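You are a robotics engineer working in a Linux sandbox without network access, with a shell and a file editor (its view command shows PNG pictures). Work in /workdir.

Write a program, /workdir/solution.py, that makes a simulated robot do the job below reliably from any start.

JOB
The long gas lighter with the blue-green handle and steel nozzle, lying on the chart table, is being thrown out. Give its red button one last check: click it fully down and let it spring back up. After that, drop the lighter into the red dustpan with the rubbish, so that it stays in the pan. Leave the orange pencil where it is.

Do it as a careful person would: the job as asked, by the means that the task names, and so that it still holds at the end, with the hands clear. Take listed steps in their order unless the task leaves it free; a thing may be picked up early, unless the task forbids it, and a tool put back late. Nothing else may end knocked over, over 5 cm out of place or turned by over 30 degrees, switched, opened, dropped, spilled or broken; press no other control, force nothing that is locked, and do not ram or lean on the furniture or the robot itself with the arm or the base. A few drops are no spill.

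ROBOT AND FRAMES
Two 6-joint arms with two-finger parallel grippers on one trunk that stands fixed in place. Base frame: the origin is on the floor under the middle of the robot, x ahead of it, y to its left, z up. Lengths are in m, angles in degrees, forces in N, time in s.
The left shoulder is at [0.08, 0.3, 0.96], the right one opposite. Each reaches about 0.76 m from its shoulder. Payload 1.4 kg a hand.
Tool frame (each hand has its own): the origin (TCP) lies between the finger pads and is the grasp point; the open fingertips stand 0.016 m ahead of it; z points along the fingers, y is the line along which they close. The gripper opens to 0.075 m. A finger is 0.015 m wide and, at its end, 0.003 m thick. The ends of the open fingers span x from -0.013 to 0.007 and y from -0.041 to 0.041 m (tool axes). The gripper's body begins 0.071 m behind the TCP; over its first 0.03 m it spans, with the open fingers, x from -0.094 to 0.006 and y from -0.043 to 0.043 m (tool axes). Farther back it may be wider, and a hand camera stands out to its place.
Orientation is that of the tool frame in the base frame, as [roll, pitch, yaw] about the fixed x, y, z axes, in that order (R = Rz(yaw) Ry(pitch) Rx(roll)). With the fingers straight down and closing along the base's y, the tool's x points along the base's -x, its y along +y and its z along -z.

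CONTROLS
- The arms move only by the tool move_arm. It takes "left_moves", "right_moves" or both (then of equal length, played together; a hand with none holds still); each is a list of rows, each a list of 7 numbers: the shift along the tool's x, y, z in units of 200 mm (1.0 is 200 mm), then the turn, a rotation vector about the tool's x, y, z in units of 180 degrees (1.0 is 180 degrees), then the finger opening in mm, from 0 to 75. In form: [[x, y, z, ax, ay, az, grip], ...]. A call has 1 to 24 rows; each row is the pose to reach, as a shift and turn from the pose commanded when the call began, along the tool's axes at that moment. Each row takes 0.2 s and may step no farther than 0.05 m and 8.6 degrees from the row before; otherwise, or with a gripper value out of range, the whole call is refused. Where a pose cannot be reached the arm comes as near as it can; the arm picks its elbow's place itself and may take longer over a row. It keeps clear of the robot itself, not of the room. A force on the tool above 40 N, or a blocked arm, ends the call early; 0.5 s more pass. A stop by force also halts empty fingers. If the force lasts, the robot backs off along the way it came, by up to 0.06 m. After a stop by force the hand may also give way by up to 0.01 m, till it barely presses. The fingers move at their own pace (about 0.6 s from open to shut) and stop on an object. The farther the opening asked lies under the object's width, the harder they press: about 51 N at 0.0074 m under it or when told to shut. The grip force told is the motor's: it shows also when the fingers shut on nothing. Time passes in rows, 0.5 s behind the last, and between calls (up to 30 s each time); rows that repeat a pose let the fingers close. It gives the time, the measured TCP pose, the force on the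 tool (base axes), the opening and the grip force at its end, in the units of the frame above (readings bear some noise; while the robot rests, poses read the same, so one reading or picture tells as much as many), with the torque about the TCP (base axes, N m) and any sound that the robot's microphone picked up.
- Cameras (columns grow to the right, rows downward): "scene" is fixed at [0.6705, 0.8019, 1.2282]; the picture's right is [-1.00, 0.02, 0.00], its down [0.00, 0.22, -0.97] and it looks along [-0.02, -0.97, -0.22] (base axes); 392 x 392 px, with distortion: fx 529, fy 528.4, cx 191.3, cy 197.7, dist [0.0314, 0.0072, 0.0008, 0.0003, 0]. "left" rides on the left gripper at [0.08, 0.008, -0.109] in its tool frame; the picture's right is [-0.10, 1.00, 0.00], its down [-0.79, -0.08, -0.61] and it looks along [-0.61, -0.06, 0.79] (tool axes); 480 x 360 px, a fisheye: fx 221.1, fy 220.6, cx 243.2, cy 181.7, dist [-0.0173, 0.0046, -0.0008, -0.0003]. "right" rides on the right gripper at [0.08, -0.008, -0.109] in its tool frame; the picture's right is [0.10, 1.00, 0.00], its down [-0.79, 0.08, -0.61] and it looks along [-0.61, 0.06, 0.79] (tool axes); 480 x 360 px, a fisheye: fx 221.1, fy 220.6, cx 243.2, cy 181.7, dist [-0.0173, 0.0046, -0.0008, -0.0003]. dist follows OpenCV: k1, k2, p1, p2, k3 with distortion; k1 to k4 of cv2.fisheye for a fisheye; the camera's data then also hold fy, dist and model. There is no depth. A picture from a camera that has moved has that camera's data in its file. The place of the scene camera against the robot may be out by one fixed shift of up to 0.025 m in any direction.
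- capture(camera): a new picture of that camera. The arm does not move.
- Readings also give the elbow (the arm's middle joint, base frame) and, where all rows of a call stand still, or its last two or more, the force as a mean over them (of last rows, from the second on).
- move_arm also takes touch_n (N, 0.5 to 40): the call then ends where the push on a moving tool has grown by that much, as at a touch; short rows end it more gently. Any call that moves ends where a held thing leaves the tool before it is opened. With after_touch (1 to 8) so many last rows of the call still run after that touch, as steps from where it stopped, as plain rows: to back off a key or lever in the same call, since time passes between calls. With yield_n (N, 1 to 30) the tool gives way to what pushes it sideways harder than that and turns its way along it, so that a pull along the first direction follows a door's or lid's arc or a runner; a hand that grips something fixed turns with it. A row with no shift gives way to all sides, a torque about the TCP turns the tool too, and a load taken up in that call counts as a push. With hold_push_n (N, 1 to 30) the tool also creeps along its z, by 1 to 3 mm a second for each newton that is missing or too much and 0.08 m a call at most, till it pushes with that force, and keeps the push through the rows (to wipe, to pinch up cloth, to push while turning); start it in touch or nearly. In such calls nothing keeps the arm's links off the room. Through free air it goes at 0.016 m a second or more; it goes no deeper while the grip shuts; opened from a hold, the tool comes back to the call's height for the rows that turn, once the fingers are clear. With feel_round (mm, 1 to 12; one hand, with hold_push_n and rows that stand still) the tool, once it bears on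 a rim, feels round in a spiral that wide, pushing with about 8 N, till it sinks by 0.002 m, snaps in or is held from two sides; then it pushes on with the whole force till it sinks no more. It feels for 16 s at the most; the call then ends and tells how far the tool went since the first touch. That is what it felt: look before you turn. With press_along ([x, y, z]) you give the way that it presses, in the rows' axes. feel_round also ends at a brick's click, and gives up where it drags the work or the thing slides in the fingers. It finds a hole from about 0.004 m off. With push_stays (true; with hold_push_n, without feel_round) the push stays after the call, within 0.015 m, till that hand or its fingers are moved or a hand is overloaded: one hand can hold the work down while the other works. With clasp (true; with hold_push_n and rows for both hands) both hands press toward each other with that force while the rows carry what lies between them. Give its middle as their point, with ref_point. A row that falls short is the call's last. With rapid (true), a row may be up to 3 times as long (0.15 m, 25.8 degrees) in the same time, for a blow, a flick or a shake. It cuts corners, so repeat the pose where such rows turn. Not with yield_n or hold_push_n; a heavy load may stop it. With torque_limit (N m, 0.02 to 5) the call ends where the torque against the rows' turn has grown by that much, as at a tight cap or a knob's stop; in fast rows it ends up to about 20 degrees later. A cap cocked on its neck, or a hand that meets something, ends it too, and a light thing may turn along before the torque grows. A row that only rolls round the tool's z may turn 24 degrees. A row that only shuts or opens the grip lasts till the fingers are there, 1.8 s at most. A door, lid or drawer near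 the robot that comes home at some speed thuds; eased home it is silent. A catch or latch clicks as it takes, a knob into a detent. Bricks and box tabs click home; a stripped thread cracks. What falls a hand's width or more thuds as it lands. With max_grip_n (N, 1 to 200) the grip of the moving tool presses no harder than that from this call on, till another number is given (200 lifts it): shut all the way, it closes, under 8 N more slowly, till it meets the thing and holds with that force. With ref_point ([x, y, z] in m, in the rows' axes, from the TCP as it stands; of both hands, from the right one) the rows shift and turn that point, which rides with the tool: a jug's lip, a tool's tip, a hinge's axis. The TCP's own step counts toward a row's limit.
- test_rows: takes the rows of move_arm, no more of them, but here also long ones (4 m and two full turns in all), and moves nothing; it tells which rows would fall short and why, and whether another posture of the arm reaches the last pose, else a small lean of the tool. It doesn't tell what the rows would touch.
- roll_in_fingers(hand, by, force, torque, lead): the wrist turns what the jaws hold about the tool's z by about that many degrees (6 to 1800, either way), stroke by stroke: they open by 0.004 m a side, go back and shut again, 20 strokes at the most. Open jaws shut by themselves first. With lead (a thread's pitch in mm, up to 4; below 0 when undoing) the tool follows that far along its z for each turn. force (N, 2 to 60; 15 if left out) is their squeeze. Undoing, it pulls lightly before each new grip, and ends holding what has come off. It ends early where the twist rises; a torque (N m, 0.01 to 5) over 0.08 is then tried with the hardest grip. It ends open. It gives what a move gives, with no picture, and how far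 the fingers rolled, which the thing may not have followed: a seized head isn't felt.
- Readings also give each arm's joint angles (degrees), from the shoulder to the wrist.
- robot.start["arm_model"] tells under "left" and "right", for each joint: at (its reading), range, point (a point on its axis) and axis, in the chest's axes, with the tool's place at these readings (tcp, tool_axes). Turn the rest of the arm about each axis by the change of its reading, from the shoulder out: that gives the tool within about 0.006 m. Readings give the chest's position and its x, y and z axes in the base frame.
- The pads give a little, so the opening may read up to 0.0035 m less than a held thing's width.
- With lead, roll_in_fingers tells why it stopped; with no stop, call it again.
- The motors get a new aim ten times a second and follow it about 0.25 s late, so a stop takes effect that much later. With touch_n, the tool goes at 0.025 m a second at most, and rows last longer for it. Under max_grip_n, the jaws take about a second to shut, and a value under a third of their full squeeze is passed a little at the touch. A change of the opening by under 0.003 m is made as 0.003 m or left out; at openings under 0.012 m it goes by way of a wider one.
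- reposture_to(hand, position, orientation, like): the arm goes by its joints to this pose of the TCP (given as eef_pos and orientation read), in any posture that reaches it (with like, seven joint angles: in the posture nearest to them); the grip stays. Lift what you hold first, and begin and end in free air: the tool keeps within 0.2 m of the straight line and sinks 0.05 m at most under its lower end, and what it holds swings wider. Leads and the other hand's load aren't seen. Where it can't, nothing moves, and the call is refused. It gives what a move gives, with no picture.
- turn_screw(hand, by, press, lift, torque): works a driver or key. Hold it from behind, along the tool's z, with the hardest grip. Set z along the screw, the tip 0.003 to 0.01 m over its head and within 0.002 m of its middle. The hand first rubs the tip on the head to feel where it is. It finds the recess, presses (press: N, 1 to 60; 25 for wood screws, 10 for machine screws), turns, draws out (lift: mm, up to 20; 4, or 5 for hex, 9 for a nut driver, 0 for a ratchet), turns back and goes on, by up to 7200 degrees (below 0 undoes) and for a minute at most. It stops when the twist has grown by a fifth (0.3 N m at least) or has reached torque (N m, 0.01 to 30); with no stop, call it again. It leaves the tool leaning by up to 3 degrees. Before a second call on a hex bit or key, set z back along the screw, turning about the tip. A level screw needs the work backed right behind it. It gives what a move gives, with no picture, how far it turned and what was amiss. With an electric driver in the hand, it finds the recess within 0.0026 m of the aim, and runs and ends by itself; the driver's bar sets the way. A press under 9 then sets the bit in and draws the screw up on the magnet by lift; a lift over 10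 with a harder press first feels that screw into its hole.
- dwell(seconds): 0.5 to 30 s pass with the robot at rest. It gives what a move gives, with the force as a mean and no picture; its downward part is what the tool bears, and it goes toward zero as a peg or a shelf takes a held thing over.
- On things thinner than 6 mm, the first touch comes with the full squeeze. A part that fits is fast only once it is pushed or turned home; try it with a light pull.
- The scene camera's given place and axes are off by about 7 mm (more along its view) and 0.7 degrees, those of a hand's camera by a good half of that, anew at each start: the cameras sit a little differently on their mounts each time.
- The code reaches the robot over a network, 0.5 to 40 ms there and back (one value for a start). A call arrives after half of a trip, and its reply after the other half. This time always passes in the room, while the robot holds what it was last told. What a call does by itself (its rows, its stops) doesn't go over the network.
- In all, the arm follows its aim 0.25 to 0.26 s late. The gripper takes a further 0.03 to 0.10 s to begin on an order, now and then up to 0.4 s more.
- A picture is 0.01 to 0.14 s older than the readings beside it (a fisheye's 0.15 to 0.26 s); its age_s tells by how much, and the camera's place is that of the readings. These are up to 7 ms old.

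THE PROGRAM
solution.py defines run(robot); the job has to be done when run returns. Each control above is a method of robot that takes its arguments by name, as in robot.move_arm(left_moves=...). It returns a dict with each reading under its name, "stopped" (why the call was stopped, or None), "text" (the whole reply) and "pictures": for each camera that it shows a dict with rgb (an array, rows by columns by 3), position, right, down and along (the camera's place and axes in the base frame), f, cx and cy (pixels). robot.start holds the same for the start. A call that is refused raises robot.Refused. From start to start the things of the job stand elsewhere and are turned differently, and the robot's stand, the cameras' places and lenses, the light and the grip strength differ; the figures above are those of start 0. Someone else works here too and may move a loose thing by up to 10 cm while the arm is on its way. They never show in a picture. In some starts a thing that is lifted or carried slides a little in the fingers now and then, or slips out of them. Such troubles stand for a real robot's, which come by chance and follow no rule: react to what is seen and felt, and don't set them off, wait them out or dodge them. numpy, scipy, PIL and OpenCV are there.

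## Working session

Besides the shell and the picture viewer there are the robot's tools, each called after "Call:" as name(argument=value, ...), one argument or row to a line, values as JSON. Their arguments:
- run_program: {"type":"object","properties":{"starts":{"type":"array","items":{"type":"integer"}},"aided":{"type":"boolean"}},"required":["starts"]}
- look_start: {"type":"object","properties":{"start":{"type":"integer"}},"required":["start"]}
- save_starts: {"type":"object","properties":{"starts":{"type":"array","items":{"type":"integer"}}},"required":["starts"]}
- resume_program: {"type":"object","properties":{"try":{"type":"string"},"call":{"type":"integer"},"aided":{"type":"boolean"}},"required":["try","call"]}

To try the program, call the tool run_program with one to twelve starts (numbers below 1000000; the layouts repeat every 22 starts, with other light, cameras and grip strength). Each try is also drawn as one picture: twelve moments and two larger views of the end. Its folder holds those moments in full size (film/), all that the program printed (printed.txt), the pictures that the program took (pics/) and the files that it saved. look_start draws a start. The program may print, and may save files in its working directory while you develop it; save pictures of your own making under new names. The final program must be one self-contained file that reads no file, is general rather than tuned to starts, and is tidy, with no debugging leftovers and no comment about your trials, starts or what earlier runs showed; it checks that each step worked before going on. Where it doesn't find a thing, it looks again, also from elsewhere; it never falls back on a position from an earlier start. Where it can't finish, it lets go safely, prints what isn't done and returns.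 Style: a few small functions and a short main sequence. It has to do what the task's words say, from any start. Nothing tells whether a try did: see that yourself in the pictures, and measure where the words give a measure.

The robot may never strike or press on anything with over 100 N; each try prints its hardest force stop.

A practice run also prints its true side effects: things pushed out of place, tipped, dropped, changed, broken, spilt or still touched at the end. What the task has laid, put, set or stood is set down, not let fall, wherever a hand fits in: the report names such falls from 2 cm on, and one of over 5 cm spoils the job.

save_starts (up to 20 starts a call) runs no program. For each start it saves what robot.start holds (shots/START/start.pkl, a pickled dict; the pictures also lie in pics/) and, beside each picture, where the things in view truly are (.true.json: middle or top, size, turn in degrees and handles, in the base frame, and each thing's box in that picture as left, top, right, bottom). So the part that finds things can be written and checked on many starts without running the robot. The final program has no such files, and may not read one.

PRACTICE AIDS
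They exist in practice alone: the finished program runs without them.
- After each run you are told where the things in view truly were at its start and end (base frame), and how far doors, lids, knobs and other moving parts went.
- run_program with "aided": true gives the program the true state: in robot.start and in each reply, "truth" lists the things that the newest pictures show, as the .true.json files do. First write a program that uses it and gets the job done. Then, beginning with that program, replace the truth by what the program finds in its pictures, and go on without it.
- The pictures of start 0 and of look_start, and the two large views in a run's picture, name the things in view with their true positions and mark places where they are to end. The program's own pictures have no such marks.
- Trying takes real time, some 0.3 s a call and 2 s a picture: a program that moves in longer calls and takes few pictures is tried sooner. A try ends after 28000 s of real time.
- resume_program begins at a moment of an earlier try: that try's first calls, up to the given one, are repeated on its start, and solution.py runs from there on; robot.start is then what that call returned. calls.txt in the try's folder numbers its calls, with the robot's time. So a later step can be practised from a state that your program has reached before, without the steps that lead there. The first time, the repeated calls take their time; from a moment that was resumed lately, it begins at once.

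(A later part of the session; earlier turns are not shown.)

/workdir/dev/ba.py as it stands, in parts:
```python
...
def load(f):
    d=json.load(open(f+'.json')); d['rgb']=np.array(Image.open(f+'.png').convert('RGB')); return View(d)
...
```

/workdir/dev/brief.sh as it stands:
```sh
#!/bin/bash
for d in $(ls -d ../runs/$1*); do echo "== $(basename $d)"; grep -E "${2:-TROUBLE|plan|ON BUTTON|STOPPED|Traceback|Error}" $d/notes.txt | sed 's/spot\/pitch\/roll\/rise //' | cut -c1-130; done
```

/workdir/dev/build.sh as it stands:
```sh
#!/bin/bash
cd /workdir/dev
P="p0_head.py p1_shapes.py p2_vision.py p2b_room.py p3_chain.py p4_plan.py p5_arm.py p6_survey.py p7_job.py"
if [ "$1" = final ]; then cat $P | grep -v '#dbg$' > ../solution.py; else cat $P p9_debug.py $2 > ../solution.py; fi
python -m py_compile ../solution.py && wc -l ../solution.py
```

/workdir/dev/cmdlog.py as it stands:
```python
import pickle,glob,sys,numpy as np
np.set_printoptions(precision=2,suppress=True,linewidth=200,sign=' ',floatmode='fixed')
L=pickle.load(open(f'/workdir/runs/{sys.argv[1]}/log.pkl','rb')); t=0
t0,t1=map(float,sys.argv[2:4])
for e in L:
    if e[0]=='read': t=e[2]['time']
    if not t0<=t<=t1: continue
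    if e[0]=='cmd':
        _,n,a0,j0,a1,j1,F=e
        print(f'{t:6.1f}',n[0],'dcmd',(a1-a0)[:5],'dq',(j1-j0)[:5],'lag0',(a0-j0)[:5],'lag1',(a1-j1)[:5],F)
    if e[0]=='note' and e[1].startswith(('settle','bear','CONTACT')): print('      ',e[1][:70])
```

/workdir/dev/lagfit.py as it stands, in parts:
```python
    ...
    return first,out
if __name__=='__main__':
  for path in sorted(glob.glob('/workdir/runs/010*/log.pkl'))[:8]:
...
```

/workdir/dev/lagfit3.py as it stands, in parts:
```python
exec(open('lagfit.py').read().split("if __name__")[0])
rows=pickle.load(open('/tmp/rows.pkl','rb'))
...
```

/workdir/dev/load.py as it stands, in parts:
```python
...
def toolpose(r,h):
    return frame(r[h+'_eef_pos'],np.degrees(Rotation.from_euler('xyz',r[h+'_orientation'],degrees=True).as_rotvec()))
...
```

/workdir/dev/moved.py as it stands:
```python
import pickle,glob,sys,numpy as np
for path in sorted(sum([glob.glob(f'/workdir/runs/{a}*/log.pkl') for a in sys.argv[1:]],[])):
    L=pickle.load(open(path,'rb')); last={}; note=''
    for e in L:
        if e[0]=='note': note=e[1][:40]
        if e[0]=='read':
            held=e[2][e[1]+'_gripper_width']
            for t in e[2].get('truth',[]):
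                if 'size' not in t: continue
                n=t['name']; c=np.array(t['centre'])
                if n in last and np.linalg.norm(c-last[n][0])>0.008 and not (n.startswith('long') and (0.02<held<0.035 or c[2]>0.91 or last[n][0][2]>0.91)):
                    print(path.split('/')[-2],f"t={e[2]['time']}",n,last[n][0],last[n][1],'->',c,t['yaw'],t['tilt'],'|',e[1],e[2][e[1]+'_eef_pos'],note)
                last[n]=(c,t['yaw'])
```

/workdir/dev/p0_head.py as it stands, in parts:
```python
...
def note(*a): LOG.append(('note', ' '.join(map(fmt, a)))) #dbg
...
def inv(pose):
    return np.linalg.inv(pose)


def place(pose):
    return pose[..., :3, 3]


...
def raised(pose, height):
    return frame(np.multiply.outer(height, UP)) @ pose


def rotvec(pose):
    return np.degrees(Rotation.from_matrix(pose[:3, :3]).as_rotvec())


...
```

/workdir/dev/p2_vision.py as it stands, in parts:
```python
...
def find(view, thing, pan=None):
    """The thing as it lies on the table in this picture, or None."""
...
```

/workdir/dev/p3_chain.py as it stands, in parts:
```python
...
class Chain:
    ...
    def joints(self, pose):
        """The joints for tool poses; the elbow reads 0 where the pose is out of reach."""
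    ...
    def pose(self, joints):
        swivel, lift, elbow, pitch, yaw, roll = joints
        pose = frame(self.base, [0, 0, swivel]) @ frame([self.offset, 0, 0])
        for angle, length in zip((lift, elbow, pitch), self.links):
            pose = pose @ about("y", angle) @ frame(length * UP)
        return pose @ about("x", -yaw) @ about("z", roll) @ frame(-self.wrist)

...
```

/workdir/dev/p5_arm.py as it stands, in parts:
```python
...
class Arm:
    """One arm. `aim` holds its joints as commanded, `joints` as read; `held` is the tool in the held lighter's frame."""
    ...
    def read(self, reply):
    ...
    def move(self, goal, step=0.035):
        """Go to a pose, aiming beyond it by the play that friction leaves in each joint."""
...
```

Call:
run_program(
  starts=[16,10,17,20],
  aided=true,
)

```text
start 16: the program ran to its end; ended at 185 s after 126 calls; force stops 0; side effects: none; picture: runs/011_start16/film.png
truly, at the start (base frame, m): lighter button middle [0.627, 0.15, 0.909], slid to -0.0 (shut 0.0, open 0.003); long gas lighter middle [0.598, 0.166, 0.892], turned 152.0 degrees; dustpan middle [0.617, -0.152, 0.912], turned -30.0 degrees; pilot book door latch middle [0.455, -0.258, 0.84], turned to 0.0 degrees (shut 0.0, open 90.0); portable radio middle [0.7, -0.4, 1.015], turned -90.0 degrees; harbour chart middle [0.65, 0.54, 0.88], its own corners [[0.489, 0.742, 0.88], [0.511, 0.322, 0.88], [0.811, 0.338, 0.881], [0.789, 0.758, 0.88]], 100% lying open; top chart drawer middle [0.628, 0.53, 0.743], slid to 0.0 (shut 0.0, open 0.336); chart pencil middle [0.782, 0.18, 0.884], turned -90.0 degrees; top navigation drawer middle [0.631, 0.01, 0.724], slid to 0.0 (shut 0.0, open 0.336); pilot book door middle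 [0.471, -0.339, 0.476], turned to 0.0 degrees (shut 0.0, open 105.0); fourth chart drawer middle [0.628, 0.53, 0.597], slid to -0.0 (shut 0.0, open 0.336)
truly, at the end (base frame, m): lighter button middle [0.665, -0.195, 0.913], slid to -0.0 (shut 0.0, open 0.003); long gas lighter middle [0.696, -0.185, 0.896], turned 18.0 degrees; dustpan middle [0.617, -0.152, 0.912], turned -30.0 degrees; pilot book door latch middle [0.455, -0.258, 0.84], turned to 0.0 degrees (shut 0.0, open 90.0); portable radio middle [0.7, -0.4, 1.015], turned -90.0 degrees
truly, parts that move: lighter button slides from 0 (shut) to 3 (open) mm: -0 at the start, -0 to 3 on the way, -0 at the end; pilot book door latch turns from 0 (shut) to 90 (open) degrees: 0 at the start, 0 to 0 on the way, 0 at the end; top chart drawer slides from 0 (shut) to 336 (open) mm: 0 at the start, 0 to 0 on the way, 0 at the end; top navigation drawer slides from 0 (shut) to 336 (open) mm: 0 at the start, 0 to 0 on the way, 0 at the end; pilot book door turns from 0 (shut) to 105 (open) degrees: 0 at the start, 0 to 0 on the way, 0 at the end; fourth chart drawer slides from 0 (shut) to 336 (open) mm: -0 at the start, -0 to -0 on the way, -0 at the end; plotter power button slides from 0 (shut) to 3 (open) mm: -0 at the start, -0 to -0 on the way, -0 at the end; plotter mark button slides from 0 (shut) to 3 (open) mm: -0 at the start, -0 to -0 on the way, -0 at the end
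cpu 44

start 10: the program ran to its end; ended at 83 s after 65 calls; force stops 0; side effects: none; picture: runs/011_start10/film.png
truly, at the start (base frame, m): lighter button middle [0.602, 0.284, 0.909], slid to -0.0 (shut 0.0, open 0.003); long gas lighter middle [0.575, 0.267, 0.892], turned -148.0 degrees; dustpan middle [0.644, -0.04, 0.912], turned 90.0 degrees; pilot book door latch middle [0.405, -0.158, 0.84], turned to 0.0 degrees (shut 0.0, open 90.0); portable radio middle [0.65, -0.3, 1.015], turned -90.0 degrees; top navigation drawer middle [0.581, 0.11, 0.724], slid to 0.0 (shut 0.0, open 0.336); pilot book door middle [0.421, -0.239, 0.476], turned to 0.0 degrees (shut 0.0, open 105.0); harbour chart middle [0.6, 0.64, 0.88], its own corners [[0.439, 0.842, 0.88], [0.461, 0.422, 0.88], [0.761, 0.438, 0.881], [0.739, 0.858, 0.88]], 100% lying open; top chart drawer middle [0.578, 0.63, 0.743], slid to 0.0 (shut 0.0, open 0.336)
truly, at the end (base frame, m): lighter button middle [0.632, 0.003, 0.913], slid to -0.0 (shut 0.0, open 0.003); long gas lighter middle [0.653, 0.028, 0.896], turned 51.0 degrees; dustpan middle [0.644, -0.04, 0.912], turned 90.0 degrees; pilot book door latch middle [0.405, -0.158, 0.84], turned to 0.0 degrees (shut 0.0, open 90.0); portable radio middle [0.65, -0.3, 1.015], turned -90.0 degrees; plotter power button middle [0.793, 0.24, 1.15], slid to -0.0 (shut 0.0, open 0.003); plotter mark button middle [0.793, 0.165, 1.15], slid to -0.0 (shut 0.0, open 0.003); plotter clear button middle [0.793, 0.09, 1.15], slid to -0.0 (shut 0.0, open 0.003); top navigation drawer middle [0.581, 0.11, 0.724], slid to 0.0 (shut 0.0, open 0.336)
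truly, parts that move: lighter button slides from 0 (shut) to 3 (open) mm: -0 at the start, -0 to 3 on the way, -0 at the end; pilot book door latch turns from 0 (shut) to 90 (open) degrees: 0 at the start, 0 to 0 on the way, 0 at the end; top navigation drawer slides from 0 (shut) to 336 (open) mm: 0 at the start, 0 to 0 on the way, 0 at the end; pilot book door turns from 0 (shut) to 105 (open) degrees: 0 at the start, 0 to 0 on the way, 0 at the end; top chart drawer slides from 0 (shut) to 336 (open) mm: 0 at the start, 0 to 0 on the way, 0 at the end; plotter power button slides from 0 (shut) to 3 (open) mm: -0 at the start, -0 to -0 on the way, -0 at the end; plotter mark button slides from 0 (shut) to 3 (open) mm: -0 at the start, -0 to -0 on the way, -0 at the end; plotter clear button slides from 0 (shut) to 3 (open) mm: -0 at the start, -0 to -0 on the way, -0 at the end
cpu 7

start 17: the program ran to its end; ended at 79 s after 66 calls; force stops 0; side effects: none; picture: runs/011_start17/film.png
truly, at the start (base frame, m): lighter button middle [0.563, 0.187, 0.909], slid to -0.0 (shut 0.0, open 0.003); long gas lighter middle [0.532, 0.195, 0.892], turned 165.0 degrees; dustpan middle [0.602, -0.084, 0.912], turned 33.0 degrees; pilot book door latch middle [0.405, -0.208, 0.84], turned to 0.0 degrees (shut 0.0, open 90.0); portable radio middle [0.65, -0.35, 1.015], turned -90.0 degrees; top navigation drawer middle [0.581, 0.06, 0.724], slid to 0.0 (shut 0.0, open 0.336); harbour chart middle [0.6, 0.59, 0.88], its own corners [[0.439, 0.792, 0.88], [0.461, 0.372, 0.88], [0.761, 0.388, 0.881], [0.739, 0.808, 0.88]], 100% lying open; top chart drawer middle [0.578, 0.58, 0.743], slid to 0.0 (shut 0.0, open 0.336); chart pencil middle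 [0.716, 0.23, 0.884], turned -90.0 degrees; pilot book door middle [0.421, -0.289, 0.476], turned to 0.0 degrees (shut 0.0, open 105.0)
truly, at the end (base frame, m): long gas lighter middle [0.657, -0.032, 0.896], turned 80.0 degrees; dustpan middle [0.602, -0.084, 0.912], turned 34.0 degrees; pilot book door latch middle [0.405, -0.208, 0.84], turned to 0.0 degrees (shut 0.0, open 90.0); portable radio middle [0.65, -0.35, 1.015], turned -90.0 degrees; plotter power button middle [0.793, 0.19, 1.15], slid to -0.0 (shut 0.0, open 0.003); plotter mark button middle [0.793, 0.115, 1.15], slid to -0.0 (shut 0.0, open 0.003); chart pencil middle [0.716, 0.23, 0.884], turned -90.0 degrees; plotter clear button middle [0.793, 0.04, 1.15], slid to -0.0 (shut 0.0, open 0.003)
truly, parts that move: lighter button slides from 0 (shut) to 3 (open) mm: -0 at the start, -0 to 3 on the way, -0 at the end; pilot book door latch turns from 0 (shut) to 90 (open) degrees: 0 at the start, 0 to 0 on the way, 0 at the end; top navigation drawer slides from 0 (shut) to 336 (open) mm: 0 at the start, 0 to 0 on the way, 0 at the end; top chart drawer slides from 0 (shut) to 336 (open) mm: 0 at the start, 0 to 0 on the way, 0 at the end; pilot book door turns from 0 (shut) to 105 (open) degrees: 0 at the start, 0 to 0 on the way, 0 at the end; plotter mark button slides from 0 (shut) to 3 (open) mm: -0 at the start, -0 to -0 on the way, -0 at the end; plotter power button slides from 0 (shut) to 3 (open) mm: -0 at the start, -0 to -0 on the way, -0 at the end; plotter clear button slides from 0 (shut) to 3 (open) mm: -0 at the start, -0 to -0 on the way, -0 at the end
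cpu 7

start 20: the program ran to its end; ended at 85 s after 71 calls; force stops 0; side effects: none; picture: runs/011_start20/film.png
truly, at the start (base frame, m): long gas lighter middle [0.545, 0.245, 0.892], turned 132.0 degrees; dustpan middle [0.713, -0.079, 0.912], turned -163.0 degrees; pilot book door latch middle [0.455, -0.208, 0.84], turned to 0.0 degrees (shut 0.0, open 90.0); portable radio middle [0.7, -0.35, 1.015], turned -90.0 degrees; chart pencil middle [0.731, 0.23, 0.884], turned -90.0 degrees; top navigation drawer middle [0.631, 0.06, 0.724], slid to 0.0 (shut 0.0, open 0.336); harbour chart middle [0.65, 0.59, 0.88], its own corners [[0.489, 0.792, 0.88], [0.511, 0.372, 0.88], [0.811, 0.388, 0.881], [0.789, 0.808, 0.88]], 100% lying open; top chart drawer middle [0.628, 0.58, 0.743], slid to 0.0 (shut 0.0, open 0.336); pilot book door middle [0.471, -0.289, 0.476], turned to 0.0 degrees (shut 0.0, open 105.0)
truly, at the end (base frame, m): long gas lighter middle [0.625, -0.117, 0.898], turned -144.0 degrees; dustpan middle [0.713, -0.079, 0.912], turned -163.0 degrees; pilot book door latch middle [0.455, -0.208, 0.84], turned to 0.0 degrees (shut 0.0, open 90.0); portable radio middle [0.7, -0.35, 1.015], turned -90.0 degrees; chart pencil middle [0.731, 0.23, 0.884], turned -90.0 degrees
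truly, parts that move: pilot book door latch turns from 0 (shut) to 90 (open) degrees: 0 at the start, 0 to 0 on the way, 0 at the end; top navigation drawer slides from 0 (shut) to 336 (open) mm: 0 at the start, 0 to 0 on the way, 0 at the end; top chart drawer slides from 0 (shut) to 336 (open) mm: 0 at the start, 0 to 0 on the way, 0 at the end; pilot book door turns from 0 (shut) to 105 (open) degrees: 0 at the start, 0 to 0 on the way, 0 at the end; lighter button slides from 0 (shut) to 3 (open) mm: -0 at the start, -0 to 3 on the way, -0 at the end; plotter power button slides from 0 (shut) to 3 (open) mm: -0 at the start, -0 to -0 on the way, -0 at the end; plotter mark button slides from 0 (shut) to 3 (open) mm: -0 at the start, -0 to -0 on the way, -0 at the end; plotter clear button slides from 0 (shut) to 3 (open) mm: -0 at the start, -0 to -0 on the way, -0 at the end
cpu 7
```

```bash
cd /workdir/dev; ./brief.sh 011 'TROUBLE|plan|STOPPED|Traceback|Error|bear|CONTACT|hold|before grip'; python moved.py 011 | cut -c1-170; cat st.py | head -30
```

```text
== 011_start10
PRESS plan left 1.20 tilt 13.40 yaw 31.25
CONTACT [-1.6  0.8  1.3] [-0.6  0.6  2.4]
bear 6.00 [-6.6  0.6  6.7] [602.6 288.2 926.9] True
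bear 12.00 [ 2.1 -0.4 16.1] [602.1 288.4 922.9] True
bear 18.00 [-2.1 -0.5 20.7] [599.9 288.1 918.6] False
bear 20.30 [-0.8  0.7 23. ] [600.  288.1 917.6] False
CARRY plan left False 5.45 1.83 (2.00 0.00 -40.00 12.00) tilts 27.83 46.96 x 8.18 roll -7.00
before grip [ 8.8 -1.8 11. ] [ 8.2 -1.7 11.2] [-11.8   0.   -1.8]
hold 27.50 [ 8.  -0.   8.4] [ 42.   0. 175.]
CARRY plan left False 4.28 0 (2.00 0.00 -40.00 15.00) tilts 26.96 46.94 x 7.97 roll -0.00
hold 27.50 [ 8.3 -0.   8.6] [ 41.4   0.  175.2]
== 011_start16
PRESS plan left 2.26 tilt 24.00 yaw -60.00
CONTACT [-0.8 -0.3  0.7] [-0.5 -0.1  2.5]
bear 6.00 [ 0.7 -0.4  9.7] [624.  148.4 929.3] False
bear 12.00 [-1.9  0.2 14.5] [623.  148.3 924.5] True
bear 18.00 [-2.6 -0.7 20.8] [621.  148.8 919.5] False
bear 20.20 [-5.6  0.9 20. ] [620.8 148.6 918.5] False
bear 23.20 [-2.   0.  24.3] [620.3 148.7 911.9] False
CARRY plan left True 12.83 2.22 (10.60 0.00 0.00 0.00) tilts 36.00 36.00 x 39.11 roll 0.00
before grip [40.   1.1  8. ] [39.1 -0.   9.1] [-12.1   2.4  -1.5]
STOPPED stopped in row 4 (left hand): the held thing left the tool; the commanded pose is now the measured one
TROUBLE the left arm was stopped (stopped in row 4 (left hand): the held thing left the tool; the commanded pose is now the measur
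CARRY plan left True 12.73 2.22 (10.50 0.00 0.00 0.00) tilts 36.00 36.00 x 39.11 roll 0.00
before grip [39.7 -1.3  7.2] [39.1  0.   9.1] [ 7.8 -2.6  3.2]
hold 27.50 [39.7 -0.   7.2] [ 55.5   0.  171.2]
CARRY plan left True 10.52 0 (10.50 0.00 0.00 0.00) tilts 35.90 35.90 x 39.67 roll -0.00
hold 27.20 [39.7 -0.   7.2] [ 55.5   0.  171.2]
CARRY plan right False 7.78 4.76 (2.10 -10.00 0.00 10.00) tilts 22.66 28.00 x -32.16 roll -14.00
before grip [-32.5   4.6  14.5] [-32.2   3.7  12.6] [4.9 3.5 6.2]
hold 27.50 [-32.4   0.   17.1] [  0.  -18.3   0. ]
CARRY plan right False 2.61 0 (1.40 -10.00 10.00 12.00) tilts 18.28 29.95 x -32.38 roll -0.00
hold 27.20 [-31.7   0.   18.1] [  0.  -21.1   0. ]
== 011_start17
PRESS plan left 1.32 tilt 8.48 yaw 75.63
CONTACT [-0.6 -0.6  1.8] [-0.3  0.4  0. ]
bear 6.00 [-9.7  3.6  5.3] [562.2 191.2 920.9] False
bear 12.00 [ 0.8  0.4 13.6] [561.4 190.4 918.7] True
bear 18.00 [-5.1  1.2 17.6] [560.7 191.5 916.8] False
bear 23.40 [-1.8  0.  24.8] [559.  191.2 914.4] False
CARRY plan left False 6.86 1.49 (1.40 10.00 -40.00 29.00) tilts 27.00 53.61 x 38.18 roll 0.00
before grip [39.9  0.7  8.9] [38.2 -0.   9.4] [2.  0.  0.7]
hold 27.30 [39.7 -0.   8.1] [ 41.8   0.  175.1]
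CARRY plan left False 6.73 0 (3.00 10.00 -40.00 29.00) tilts 26.86 53.52 x 39.74 roll -0.00
hold 27.30 [40.7 -0.   8.8] [ 41.3   0.  175.2]
== 011_start20
PRESS plan left 0.56 tilt 8.48 yaw -30.63
CONTACT [-1.4  1.2  1.9] [4.7 0.6 1.9]
bear 6.00 [-6.3 -0.3  6.6] [567.6 222.2 926.3] False
bear 12.00 [-6.7 -0.1 11.9] [566.7 222.9 923. ] True
bear 18.00 [ 0.1 -0.7 19. ] [565.7 222.3 920.6] False
bear 22.00 [ 0.3  0.9 24.8] [564.7 222.8 918.1] False
CARRY plan left False 4.63 1.31 (0.80 -10.00 50.00 15.00) tilts 19.27 49.03 x 37.16 roll 7.00
before grip [37.   0.6 12.8] [37.2  1.9 11.2] [-11.6   2.7  -1.4]
hold 27.30 [36.4 -0.  10.3] [ 28.5   0.  177.7]
CARRY plan left False 3.49 0 (1.50 -10.00 50.00 15.00) tilts 18.20 49.04 x 36.45 roll -0.00
hold 26.70 [36.4 -0.  10.3] [ 28.5   0.  177.7]
011_start16 t=69.8 long gas lighter [0.601 0.165 0.892] 152.0 -> [0.589 0.137 0.892] 170.0 0 | left [0.6292, 0.1514, 0.9418] before grip [40.   1.1  8. ] [39.1 -0.  
011_start16 t=129.0 long gas lighter [0.533 0.101 0.91 ] 90.0 -> [0.534 0.101 0.892] 90.0 0 | left [0.5351, 0.0679, 0.9224] settle 0 [ 4.5 -7.7 19.8] slack 20 [4.4 
011_start17 t=71.0 long gas lighter [ 0.651 -0.026  0.907] 76.0 -> [ 0.657 -0.032  0.896] 80.0 0 | left [0.6456, -0.045, 0.9146] settle 0 [-1.3  0.7 -3.1] slack 9 [-14.2
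import glob,sys,re,numpy as np
np.set_printoptions(precision=1,suppress=True,linewidth=160)
R={}
tips=[];con=[];grip=[];hold=[]
for f in sorted(sum([glob.glob(f'/workdir/runs/{a}*/notes.txt') for a in sys.argv[1:]],[])):
    L=open(f).read().split('\n')
    for i,l in enumerate(L):
        v=[np.array(x.split(),float) for x in re.findall(r'\[([^\]]*)\]',l)] if re.match('settle|tip|CONTACT|before grip|hold',l) else None
        if l.startswith('settle'):
            nxt=next(x for x in L[i:] if not x.startswith('settle'))
            ctx='descend' if nxt.startswith('track') and any(x.startswith('tip') for x in L[i:i+5]) else nxt.split()[0] if nxt else 'end'
            R.setdefault((ctx,int(l.split()[1])),[]).append(v[0])
        if l.startswith('CONTACT'): con.append(np.r_[v[0],v[1][2]])
        if l.startswith('before grip'):
            h=next((x for x in L[i:i+7] if x.startswith('hold')),None)
            grip.append(np.r_[v[0]-v[1],v[2][2],(np.array(re.findall(r'\[([^\]]*)\]',h)[0].split(),float)-v[1])[[0,2]] if h else [np.nan]*2])
for k in sorted(R):
    a=np.array(R[k]); print(k,len(a),'lateral p50/p90/max',np.percentile(np.hypot(a[:,0],a[:,1]),[50,90,100]),'z min/p10/p50/p90/max',np.percentile(a[:,2],[0,10,50,90,100]))
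print('contact\n',np.array(con).T); print('grip err xyz, fz, hold x,z\n',np.array(grip).T)
```

View /workdir/runs/011_start16/film.png

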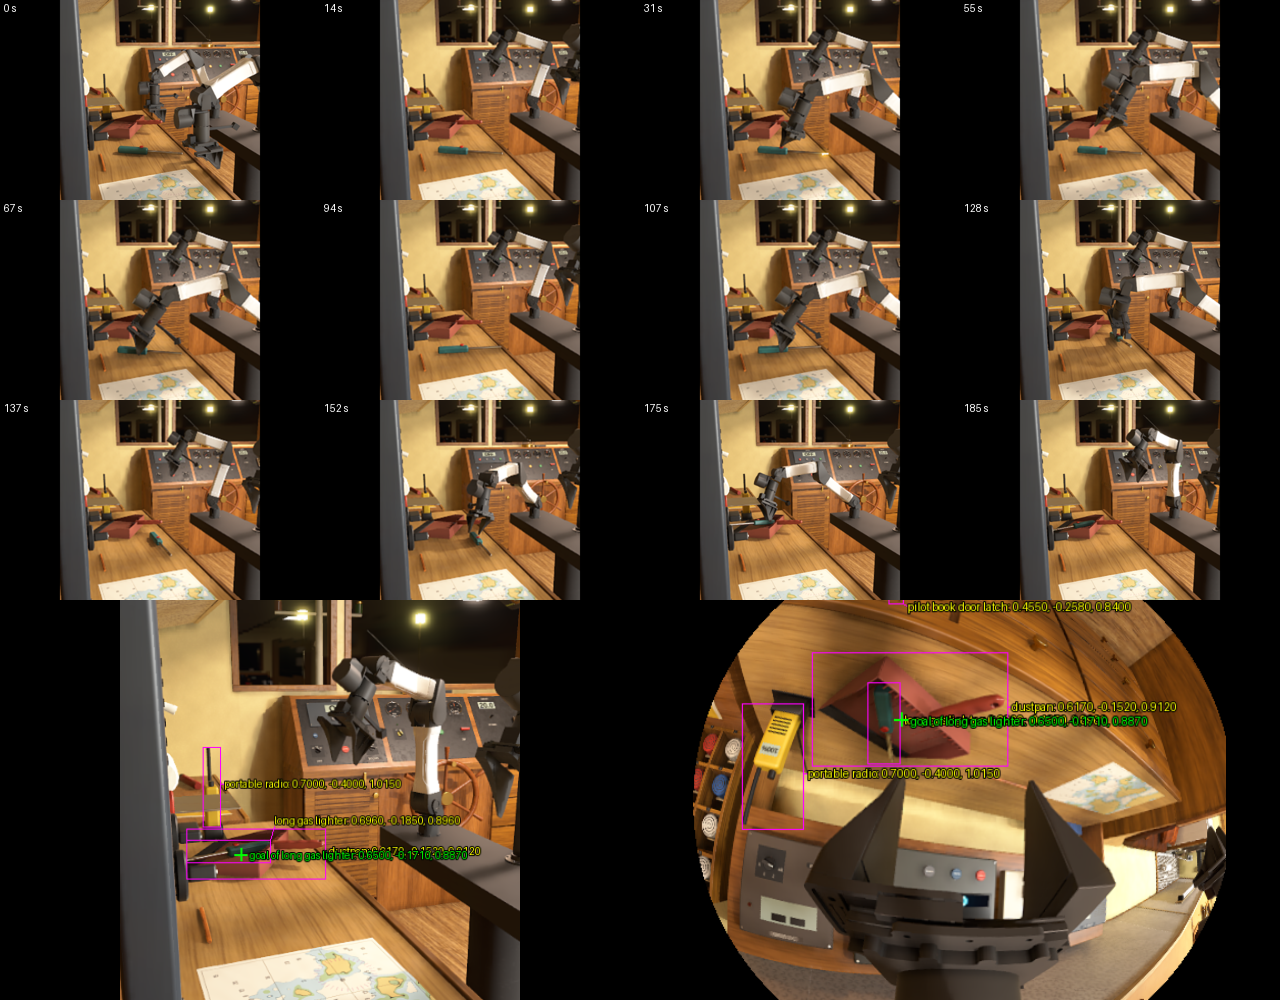

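```bash
cd /workdir/dev; python cmdlog.py 011_start16 118 133; grep -n -A12 'CARRY plan left True 10.52' ../runs/011_start16/notes.txt | cut -c1-150; ls ../runs/011_start16/pics | grep scene; python st.py 011
```

```text
 120.8 l dcmd [ 0.00 -5.56 -2.23  1.98  0.00] dq [ 0.00 -5.73 -1.68  1.58 -0.01] lag0 [ 0.07 -1.52  0.63 -0.95 -0.22] lag1 [ 0.07 -1.34  0.09 -0.56 -0.21] [ 2.80 -0.70 -2.80]
 123.5 l dcmd [ -2.12   3.69  -9.46  30.51 -36.29] dq [ -1.79   2.07  -9.24  30.12 -36.07] lag0 [ 0.07 -1.34  0.09 -0.56 -0.21] lag1 [-0.26  0.28 -0.14 -0.17 -0.43] [-0.40 -0.30 -1.00]
 124.2 l dcmd [ 0.00  1.89  1.84 -1.01 -0.11] dq [-0.10  1.59  1.77 -1.18 -0.08] lag0 [-0.26  0.28 -0.14 -0.17 -0.43] lag1 [-0.16  0.58 -0.06 -0.01 -0.46] [ 2.40 -0.60  2.80]
 126.7 l dcmd [ 0.00  6.22 -0.42 -0.37  0.00] dq [-0.07  6.35 -0.33 -0.15 -0.17] lag0 [-0.16  0.63 -0.16  0.05 -0.46] lag1 [-0.09  0.50 -0.25 -0.18 -0.29] [-13.00   3.90  -3.70]
       settle 0 [-0.2 -1.  -1.7] slack 22 [-13.    3.9  -3.7]
 127.7 l dcmd [ 0.00  3.57 -1.23  0.83  0.00] dq [-0.01  2.23 -2.79  0.39 -1.70] lag0 [-0.09  0.50 -0.25 -0.18 -0.29] lag1 [-0.08  1.84  1.30  0.26  1.41] [ 4.40  0.60  5.80]
       settle 0 [ 4.5 -7.7 19.8] slack 20 [4.4 0.6 5.8]
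 131.2 l dcmd [ 2.40 -5.47 -6.39  6.63 -2.29] dq [ 2.70 -8.67  7.00 -2.06 -2.11] lag0 [-0.18  1.92  1.44  0.18  1.48] lag1 [ -0.48   5.12 -11.95   8.88   1.30] [ 9.60 -2.10  1.10]
67:CARRY plan left True 10.52 0 spot/pitch/roll/rise (10.50 0.00 0.00 0.00) tilts 35.90 35.90 x 39.67 roll -0.00
68-travel left 2 22.08 [-19.1  42.3  36.3  79.2 -33.6  66.8]
69-track teal 0.50 0.57 0.74 [-1.8  0.2 -8.9] [-0.6 -5.4  0. ]
70-hold 27.20 [39.7 -0.   7.2] [ 55.5   0.  171.2]
71-in pan [-192.7 -251.  -316.5] [ 81.4 178.2 287. ]
72-settle 0 [-0.2 -1.  -1.7] slack 22 [-13.    3.9  -3.7]
73-settle 0 [ 4.5 -7.7 19.8] slack 20 [4.4 0.6 5.8]
74-travel left 1 107.39 [ 20.5 -14.3  73.   89.4   0.   -0. ]
75-travel right 1 158.72 [24.5  4.4 56.2 87.4 -0.   0. ]
76-find red (0.84 1.00 0.88 1.26 (0.97 0.40 0) [ 657.4 -175.6  880. ] -31.14)
77-find teal (0.93 1.00 1.00 1.48 (1.35 0.20 0) [538.1  30.2 892. ] 89.93)
78-room 0.57 465.00 0.00 radio 2.00 [ 695.  -382.7  880. ]
79-in pan [-185.4 -243.7 -309.2] [ 75.9 172.7 281.5]
000_scene.json
000_scene.png
093_scene.json
093_scene.png
095_scene.json
095_scene.png
139_scene.json
139_scene.png
141_scene.json
141_scene.png
('before', 0) 6 lateral p50/p90/max [1.3 1.7 1.9] z min/p10/p50/p90/max [-1.9 -1.5 -0.4  1.8  1.9]
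('descend', 0) 26 lateral p50/p90/max [0.9 2.2 2.9] z min/p10/p50/p90/max [-7.5 -4.7 -1.6 -0.2  1.2]
('descend', 1) 10 lateral p50/p90/max [1.3 2.  2.2] z min/p10/p50/p90/max [-3.1 -2.5 -1.1  1.4  3.6]
('descend', 2) 3 lateral p50/p90/max [0.9 1.  1. ] z min/p10/p50/p90/max [0.6 0.6 0.7 2.1 2.5]
('travel', 0) 10 lateral p50/p90/max [1.9 7.5 8.9] z min/p10/p50/p90/max [-9.7 -4.1  1.1 20.4 26.3]
('travel', 1) 1 lateral p50/p90/max [1.3 1.3 1.3] z min/p10/p50/p90/max [-5.7 -5.7 -5.7 -5.7 -5.7]
contact
 [[-1.6 -0.8 -0.6 -1.4]
 [ 0.8 -0.3 -0.6  1.2]
 [ 1.3  0.7  1.8  1.9]
 [ 2.4  2.5  0.   1.9]]
grip err xyz, fz, hold x,z
 [[ 0.6  0.9  0.6 -0.3  1.7 -0.2]
 [-0.1  1.1 -1.3  0.9  0.7 -1.3]
 [-0.2 -1.1 -1.9  1.9 -0.5  1.6]
 [-1.8 -1.5  3.2  6.2  0.7 -1.4]
 [-0.2  nan  0.6 -0.2  1.5 -0.8]
 [-2.8  nan -1.9  4.5 -1.3 -0.9]]
```

```bash
cd /workdir/dev; python cmdlog.py 011_start16 130 142 | cut -c1-175; python - <<'E'
import pickle
L=pickle.load(open('/workdir/runs/011_start16/log.pkl','rb'))
for e in L:
    if e[0]=='read' and 126<e[2]['time']<134: print(e[2]['time'],e[2]['left_eef_pos'],e[2]['left_orientation'],e[2]['left_joint angles'],e[2]['left_gripper_width'],e[2]['left_wrist_force'],[l for l in e[2]['text'].split('\n') if ':' not in l or 'heard' in l or 'reach' in l])
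E
grep -E '^ *(9[0-9]) ' ../runs/011_start16/calls.txt | cut -c1-260 | head -9; python - <<'E'
import cv2,numpy as np
ims=[cv2.resize(cv2.imread(f'/workdir/runs/011_start16/pics/{n}_scene.png')[140:340,60:260],None,fx=3,fy=3,interpolation=cv2.INTER_CUBIC) for n in('093','095')]
cv2.imwrite('/tmp/z.png',np.hstack(ims))
E
```

```text
 131.2 l dcmd [ 2.40 -5.47 -6.39  6.63 -2.29] dq [ 2.70 -8.67  7.00 -2.06 -2.11] lag0 [-0.18  1.92  1.44  0.18  1.48] lag1 [ -0.48   5.12 -11.95   8.88   1.30] [ 9.60 -2.10  1
 133.3 l dcmd [  0.12 -11.05  -2.17   1.10  -0.76] dq [  0.68 -14.01   1.69  -0.10  -1.13] lag0 [ -0.48   5.12 -11.95   8.88   1.30] lag1 [ -1.04   8.09 -15.81  10.08   1.67] 
 136.9 l dcmd [ 37.51 -51.39  46.84   8.60  37.35] dq [ 42.22 -47.30  40.03  12.14  33.02] lag0 [ -1.04   8.09 -15.81  10.08   1.67] lag1 [-5.75  4.00 -9.00  6.53  6.00] [ 2.1
 137.6 l dcmd [-4.15  3.32 -6.53  0.10  4.01] dq [-4.11  1.82 -4.67 -0.28  4.08] lag0 [-5.75  4.00 -9.00  6.53  6.00] lag1 [ -5.79   5.50 -10.86   6.91   5.92] [-2.30  0.10 -4
 139.9 r dcmd [ 45.37  20.24 -17.43  -2.36   0.54] dq [ 44.72  19.63 -16.62  -1.81   1.23] lag0 [-0.17 -0.34  0.20  0.61  0.42] lag1 [ 0.48  0.26 -0.61  0.06 -0.27] [-5.10 -4.
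126.7 [0.5298, 0.074, 0.9245] [176.9, 36.8, 88.0] [19.2, 48.7, 0.0, 50.3, 64.9, 56.3, -66.8] 0.0272 [-13.0, 3.9, -3.7] []
127.7 [0.5345, 0.0673, 0.921] [177.2, 38.4, 87.6] [19.2, 51.1, 0.0, 47.3, 65.5, 54.6, -67.0] 0.0272 [4.4, 0.6, 5.8] []
129.0 [0.5351, 0.0679, 0.9224] [177.0, 38.5, 87.5] [19.1, 50.9, 0.0, 47.3, 65.5, 54.5, -67.1] 0.0462 [3.2, -1.0, 0.8] ["left hand out of reach, approached as far as the arm can: row 1 (row 1: the arm can't take that pose from this posture; short by 0.0 m and 3.0 degrees)"]
131.2 [0.5323, 0.089, 0.9649] [170.5, 41.0, 83.2] [16.4, 42.3, 0.0, 54.3, 63.5, 52.4, -70.0] 0.0462 [9.6, -2.1, 1.1] []
133.3 [0.5152, 0.097, 1.0751] [153.8, 42.8, 72.1] [15.8, 28.3, 0.0, 55.9, 63.4, 51.3, -70.1] 0.0462 [5.8, -1.1, 3.5] []
90 147.8 s capture
91 149.6 s move_arm
92 150.3 s move_arm
93 151.3 s dwell
94 151.3 s capture
95 152.4 s move_arm
96 153.4 s dwell
97 153.4 s capture
98 154.2 s move_arm
```

View /tmp/z.png

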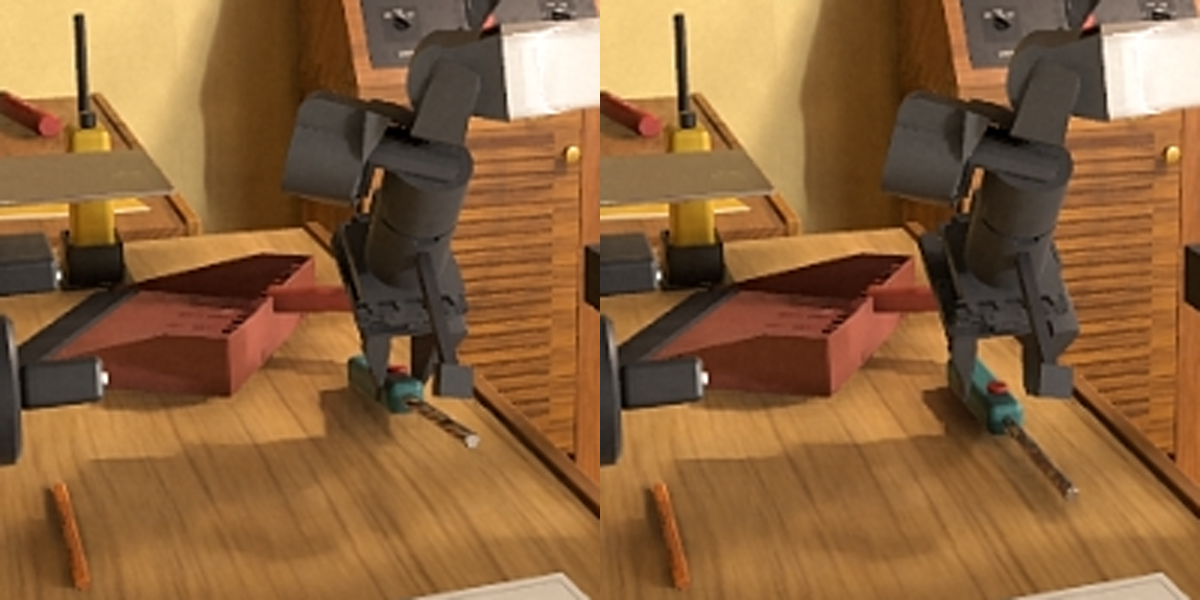

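```bash
cd /workdir/dev; cat > t30.py <<'E'
exec(open('lagfit.py').read().split("if __name__")[0])
L=pickle.load(open('/workdir/runs/011_start16/log.pkl','rb')); ch=CH['left']; t=0
for e in L:
    if e[0]=='read': t=e[2]['time']; r=e[2]
    if e[0]=='cmd' and 120<t<138 and e[1]=='left':
        print(t,'aim',e[4],'q',e[5],'| aim pose',1000*place(ch.pose(e[4])),'read',1000*place(ch.pose(e[5])),'rot',rotvec(ch.pose(e[5])@inv(ch.pose(e[4]))))
import collections
for path in sorted(glob.glob('/workdir/runs/0[01]*/log.pkl')):
    L=pickle.load(open(path,'rb'))
    for e in L:
        if e[0]=='read':
            x=[l for l in e[2]['text'].split('\n') if 'reach' in l or 'clear' in l]
            if x and path.split('/')[-2]>'009': print(path.split('/')[-2],e[2]['time'],CH[e[1]].joints(toolpose(e[2],e[1])).round(),round(e[2][e[1]+'_wrist_force'][2]),x[0][x[0].find('(')+1:][:110])
E
python t30.py
```

```text
120.8 aim [-17.19  37.43  44.29  49.49   2.38  -4.29] q [-17.26  38.77  44.20  50.04   2.58  -4.27] | aim pose [  617.05   131.44  1014.93] read [  616.51   131.50  1000.93] rot [ 0.69  1.69  0.07]
123.5 aim [-19.31  41.13  34.83  79.99 -33.91  67.04] q [-19.05  40.85  34.96  80.17 -33.48  66.69] | aim pose [ 529.61   72.72  999.15] read [  529.76    76.36  1000.12] rot [ 0.33  0.13  0.71]
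124.2 aim [-19.31  43.02  36.67  78.98 -34.02  67.13] q [-19.15  42.44  36.73  78.99 -33.57  66.75] | aim pose [ 528.89   72.67  973.77] read [ 529.46   75.25  978.02] rot [ 0.19 -0.39  0.63]
126.7 aim [-19.31  49.24  36.25  78.61 -34.02  67.13] q [-19.22  48.74  36.50  78.79 -33.73  66.87] | aim pose [ 530.40   72.14  922.23] read [ 529.67   74.05  924.82] rot [ 0.23 -0.01  0.37]
127.7 aim [-19.31  52.81  35.02  79.44 -34.02  67.13] q [-19.23  50.97  33.71  79.18 -35.43  67.01] | aim pose [ 528.66   72.75  896.88] read [ 534.37   67.35  921.33] rot [-2.41 -2.69 -0.17]
131.2 aim [-16.91  47.34  28.63  86.07 -36.31  69.73] q [-16.43  42.22  40.58  77.20 -37.61  69.93] | aim pose [ 534.79   87.44  974.51] read [ 532.16   89.06  965.23] rot [-1.75 -1.74 -0.09]
133.3 aim [-16.79  36.30  26.45  87.17 -37.07  69.73] q [-15.75  28.21  42.26  77.09 -38.74  70.05] | aim pose [  522.52    90.11  1080.53] read [  515.04    97.07  1075.42] rot [-1.96 -2.09 -0.04]
136.9 aim [ 20.72 -15.09  73.30  95.77   0.27  -0.24] q [ 26.47 -19.09  82.30  89.24  -5.72   4.24] | aim pose [  276.41   382.55  1112.87] read [  272.65   391.01  1090.61] rot [-2.36 -2.93 -0.94]
137.6 aim [ 16.57 -11.77  66.77  95.87   4.28  -3.21] q [ 22.36 -17.27  77.62  88.96  -1.64   0.57] | aim pose [  298.03   381.24  1132.42] read [  288.84   389.51  1108.11] rot [-2.57 -2.46 -0.44]
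011_start16 129.0 [-19.00  51.00  34.00  79.00 -35.00  67.00] 1 row 1: the arm can't take that pose from this posture; short by 0.0 m and 3.0 degrees)
```

```bash
cd /workdir/dev; cat > x3.py <<'E'

def _run(robot):
    arm = Arm(robot, 'left'); arm.move(raised(arm.pose, 0.1))
    rng = np.random.default_rng(0); out = []
    tests = [[-19.31, 49.24, 36.25, 78.61, -34.02, 67.13], [-19.31, 52.81, 35.02, 79.44, -34.02, 67.13], [-19.31, 55, 35.02, 79.44, -34.02, 67.13]]
    while len(tests) < 260:
        q = rng.uniform([-50, 10, 18, 20, -70, -115], [40, 60, 90, 98, 70, 115])
        p = arm.chain.pose(q)
        if 0.88 < p[2, 3] < 1.02 and p[2, 2] < -0.3 and p[0, 3] > 0.35: tests.append(q)
    for q in tests:
        poses = np.array([arm.chain.pose(x) for x in np.linspace(arm.aim, q, 25)])
        rows = [np.r_[place(s) / 0.2, rotvec(s) / 180, 46].tolist() for s in inv(poses[0]) @ poses[1:]]
        try: text = robot.test_rows(left_moves=rows)['text']
        except robot.Refused as e: text = 'REFUSED ' + str(e)
        note(np.array(q), text.replace('\n', ' | ')[:400])
E
./build.sh debug x3.py
```

```text
1250 ../solution.py
```

Call:
run_program(
  starts=[16],
  aided=true,
)

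```text
start 16: the program ran to its end; ended at 8 s after 261 calls; force stops 0; side effects: none; picture: runs/012_start16/film.png
truly, at the start (base frame, m): lighter button middle [0.627, 0.15, 0.909], slid to -0.0 (shut 0.0, open 0.003); long gas lighter middle [0.598, 0.166, 0.892], turned 152.0 degrees; dustpan middle [0.617, -0.152, 0.912], turned -30.0 degrees; pilot book door latch middle [0.455, -0.258, 0.84], turned to 0.0 degrees (shut 0.0, open 90.0); portable radio middle [0.7, -0.4, 1.015], turned -90.0 degrees; harbour chart middle [0.65, 0.54, 0.88], its own corners [[0.489, 0.742, 0.88], [0.511, 0.322, 0.88], [0.811, 0.338, 0.881], [0.789, 0.758, 0.88]], 100% lying open; top chart drawer middle [0.628, 0.53, 0.743], slid to 0.0 (shut 0.0, open 0.336); chart pencil middle [0.782, 0.18, 0.884], turned -90.0 degrees; top navigation drawer middle [0.631, 0.01, 0.724], slid to 0.0 (shut 0.0, open 0.336); pilot book door middle [0.471, -0.339, 0.476], turned to 0.0 degrees (shut 0.0, open 105.0); fourth chart drawer middle [0.628, 0.53, 0.597], slid to -0.0 (shut 0.0, open 0.336)
truly, at the end (base frame, m): lighter button middle [0.627, 0.15, 0.909], slid to -0.0 (shut 0.0, open 0.003); long gas lighter middle [0.598, 0.166, 0.892], turned 152.0 degrees; dustpan middle [0.617, -0.152, 0.912], turned -30.0 degrees; pilot book door latch middle [0.455, -0.258, 0.84], turned to 0.0 degrees (shut 0.0, open 90.0); portable radio middle [0.7, -0.4, 1.015], turned -90.0 degrees; harbour chart middle [0.65, 0.54, 0.88], its own corners [[0.489, 0.742, 0.88], [0.511, 0.322, 0.88], [0.811, 0.338, 0.881], [0.789, 0.758, 0.88]], 100% lying open; top chart drawer middle [0.628, 0.53, 0.743], slid to 0.0 (shut 0.0, open 0.336); chart pencil middle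 [0.782, 0.18, 0.884], turned -90.0 degrees; pilot book door middle [0.471, -0.339, 0.476], turned to 0.0 degrees (shut 0.0, open 105.0); top navigation drawer middle [0.631, 0.01, 0.724], slid to 0.0 (shut 0.0, open 0.336)
truly, parts that move: lighter button slides from 0 (shut) to 3 (open) mm: -0 at the start, -0 to -0 on the way, -0 at the end; pilot book door latch turns from 0 (shut) to 90 (open) degrees: 0 at the start, 0 to 0 on the way, 0 at the end; top chart drawer slides from 0 (shut) to 336 (open) mm: 0 at the start, 0 to 0 on the way, 0 at the end; top navigation drawer slides from 0 (shut) to 336 (open) mm: 0 at the start, 0 to 0 on the way, 0 at the end; pilot book door turns from 0 (shut) to 105 (open) degrees: 0 at the start, 0 to 0 on the way, 0 at the end; fourth chart drawer slides from 0 (shut) to 336 (open) mm: -0 at the start, -0 to -0 on the way, -0 at the end
cpu 2
```

```bash
cd /workdir/dev; head -4 ../runs/012_start16/notes.txt | cut -c1-330; sed 's/^\[[^]]*\]//; s/[0-9.]\+/N/g' ../runs/012_start16/notes.txt | cut -c1-200 | sort | uniq -c | sort -rn | head -8; grep -i -E 'short by|can.t' ../runs/012_start16/notes.txt | cut -c1-230 | head -30
```

```text
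[-19.3  49.2  36.2  78.6 -34.   67.1] every row is in reach
[-19.3  52.8  35.   79.4 -34.   67.1] every row is in reach
[-19.3  55.   35.   79.4 -34.   67.1] every row is in reach
[-32.   57.1  44.3  28.2  18.1  98.2] every row is in reach
    260  every row is in reach
```

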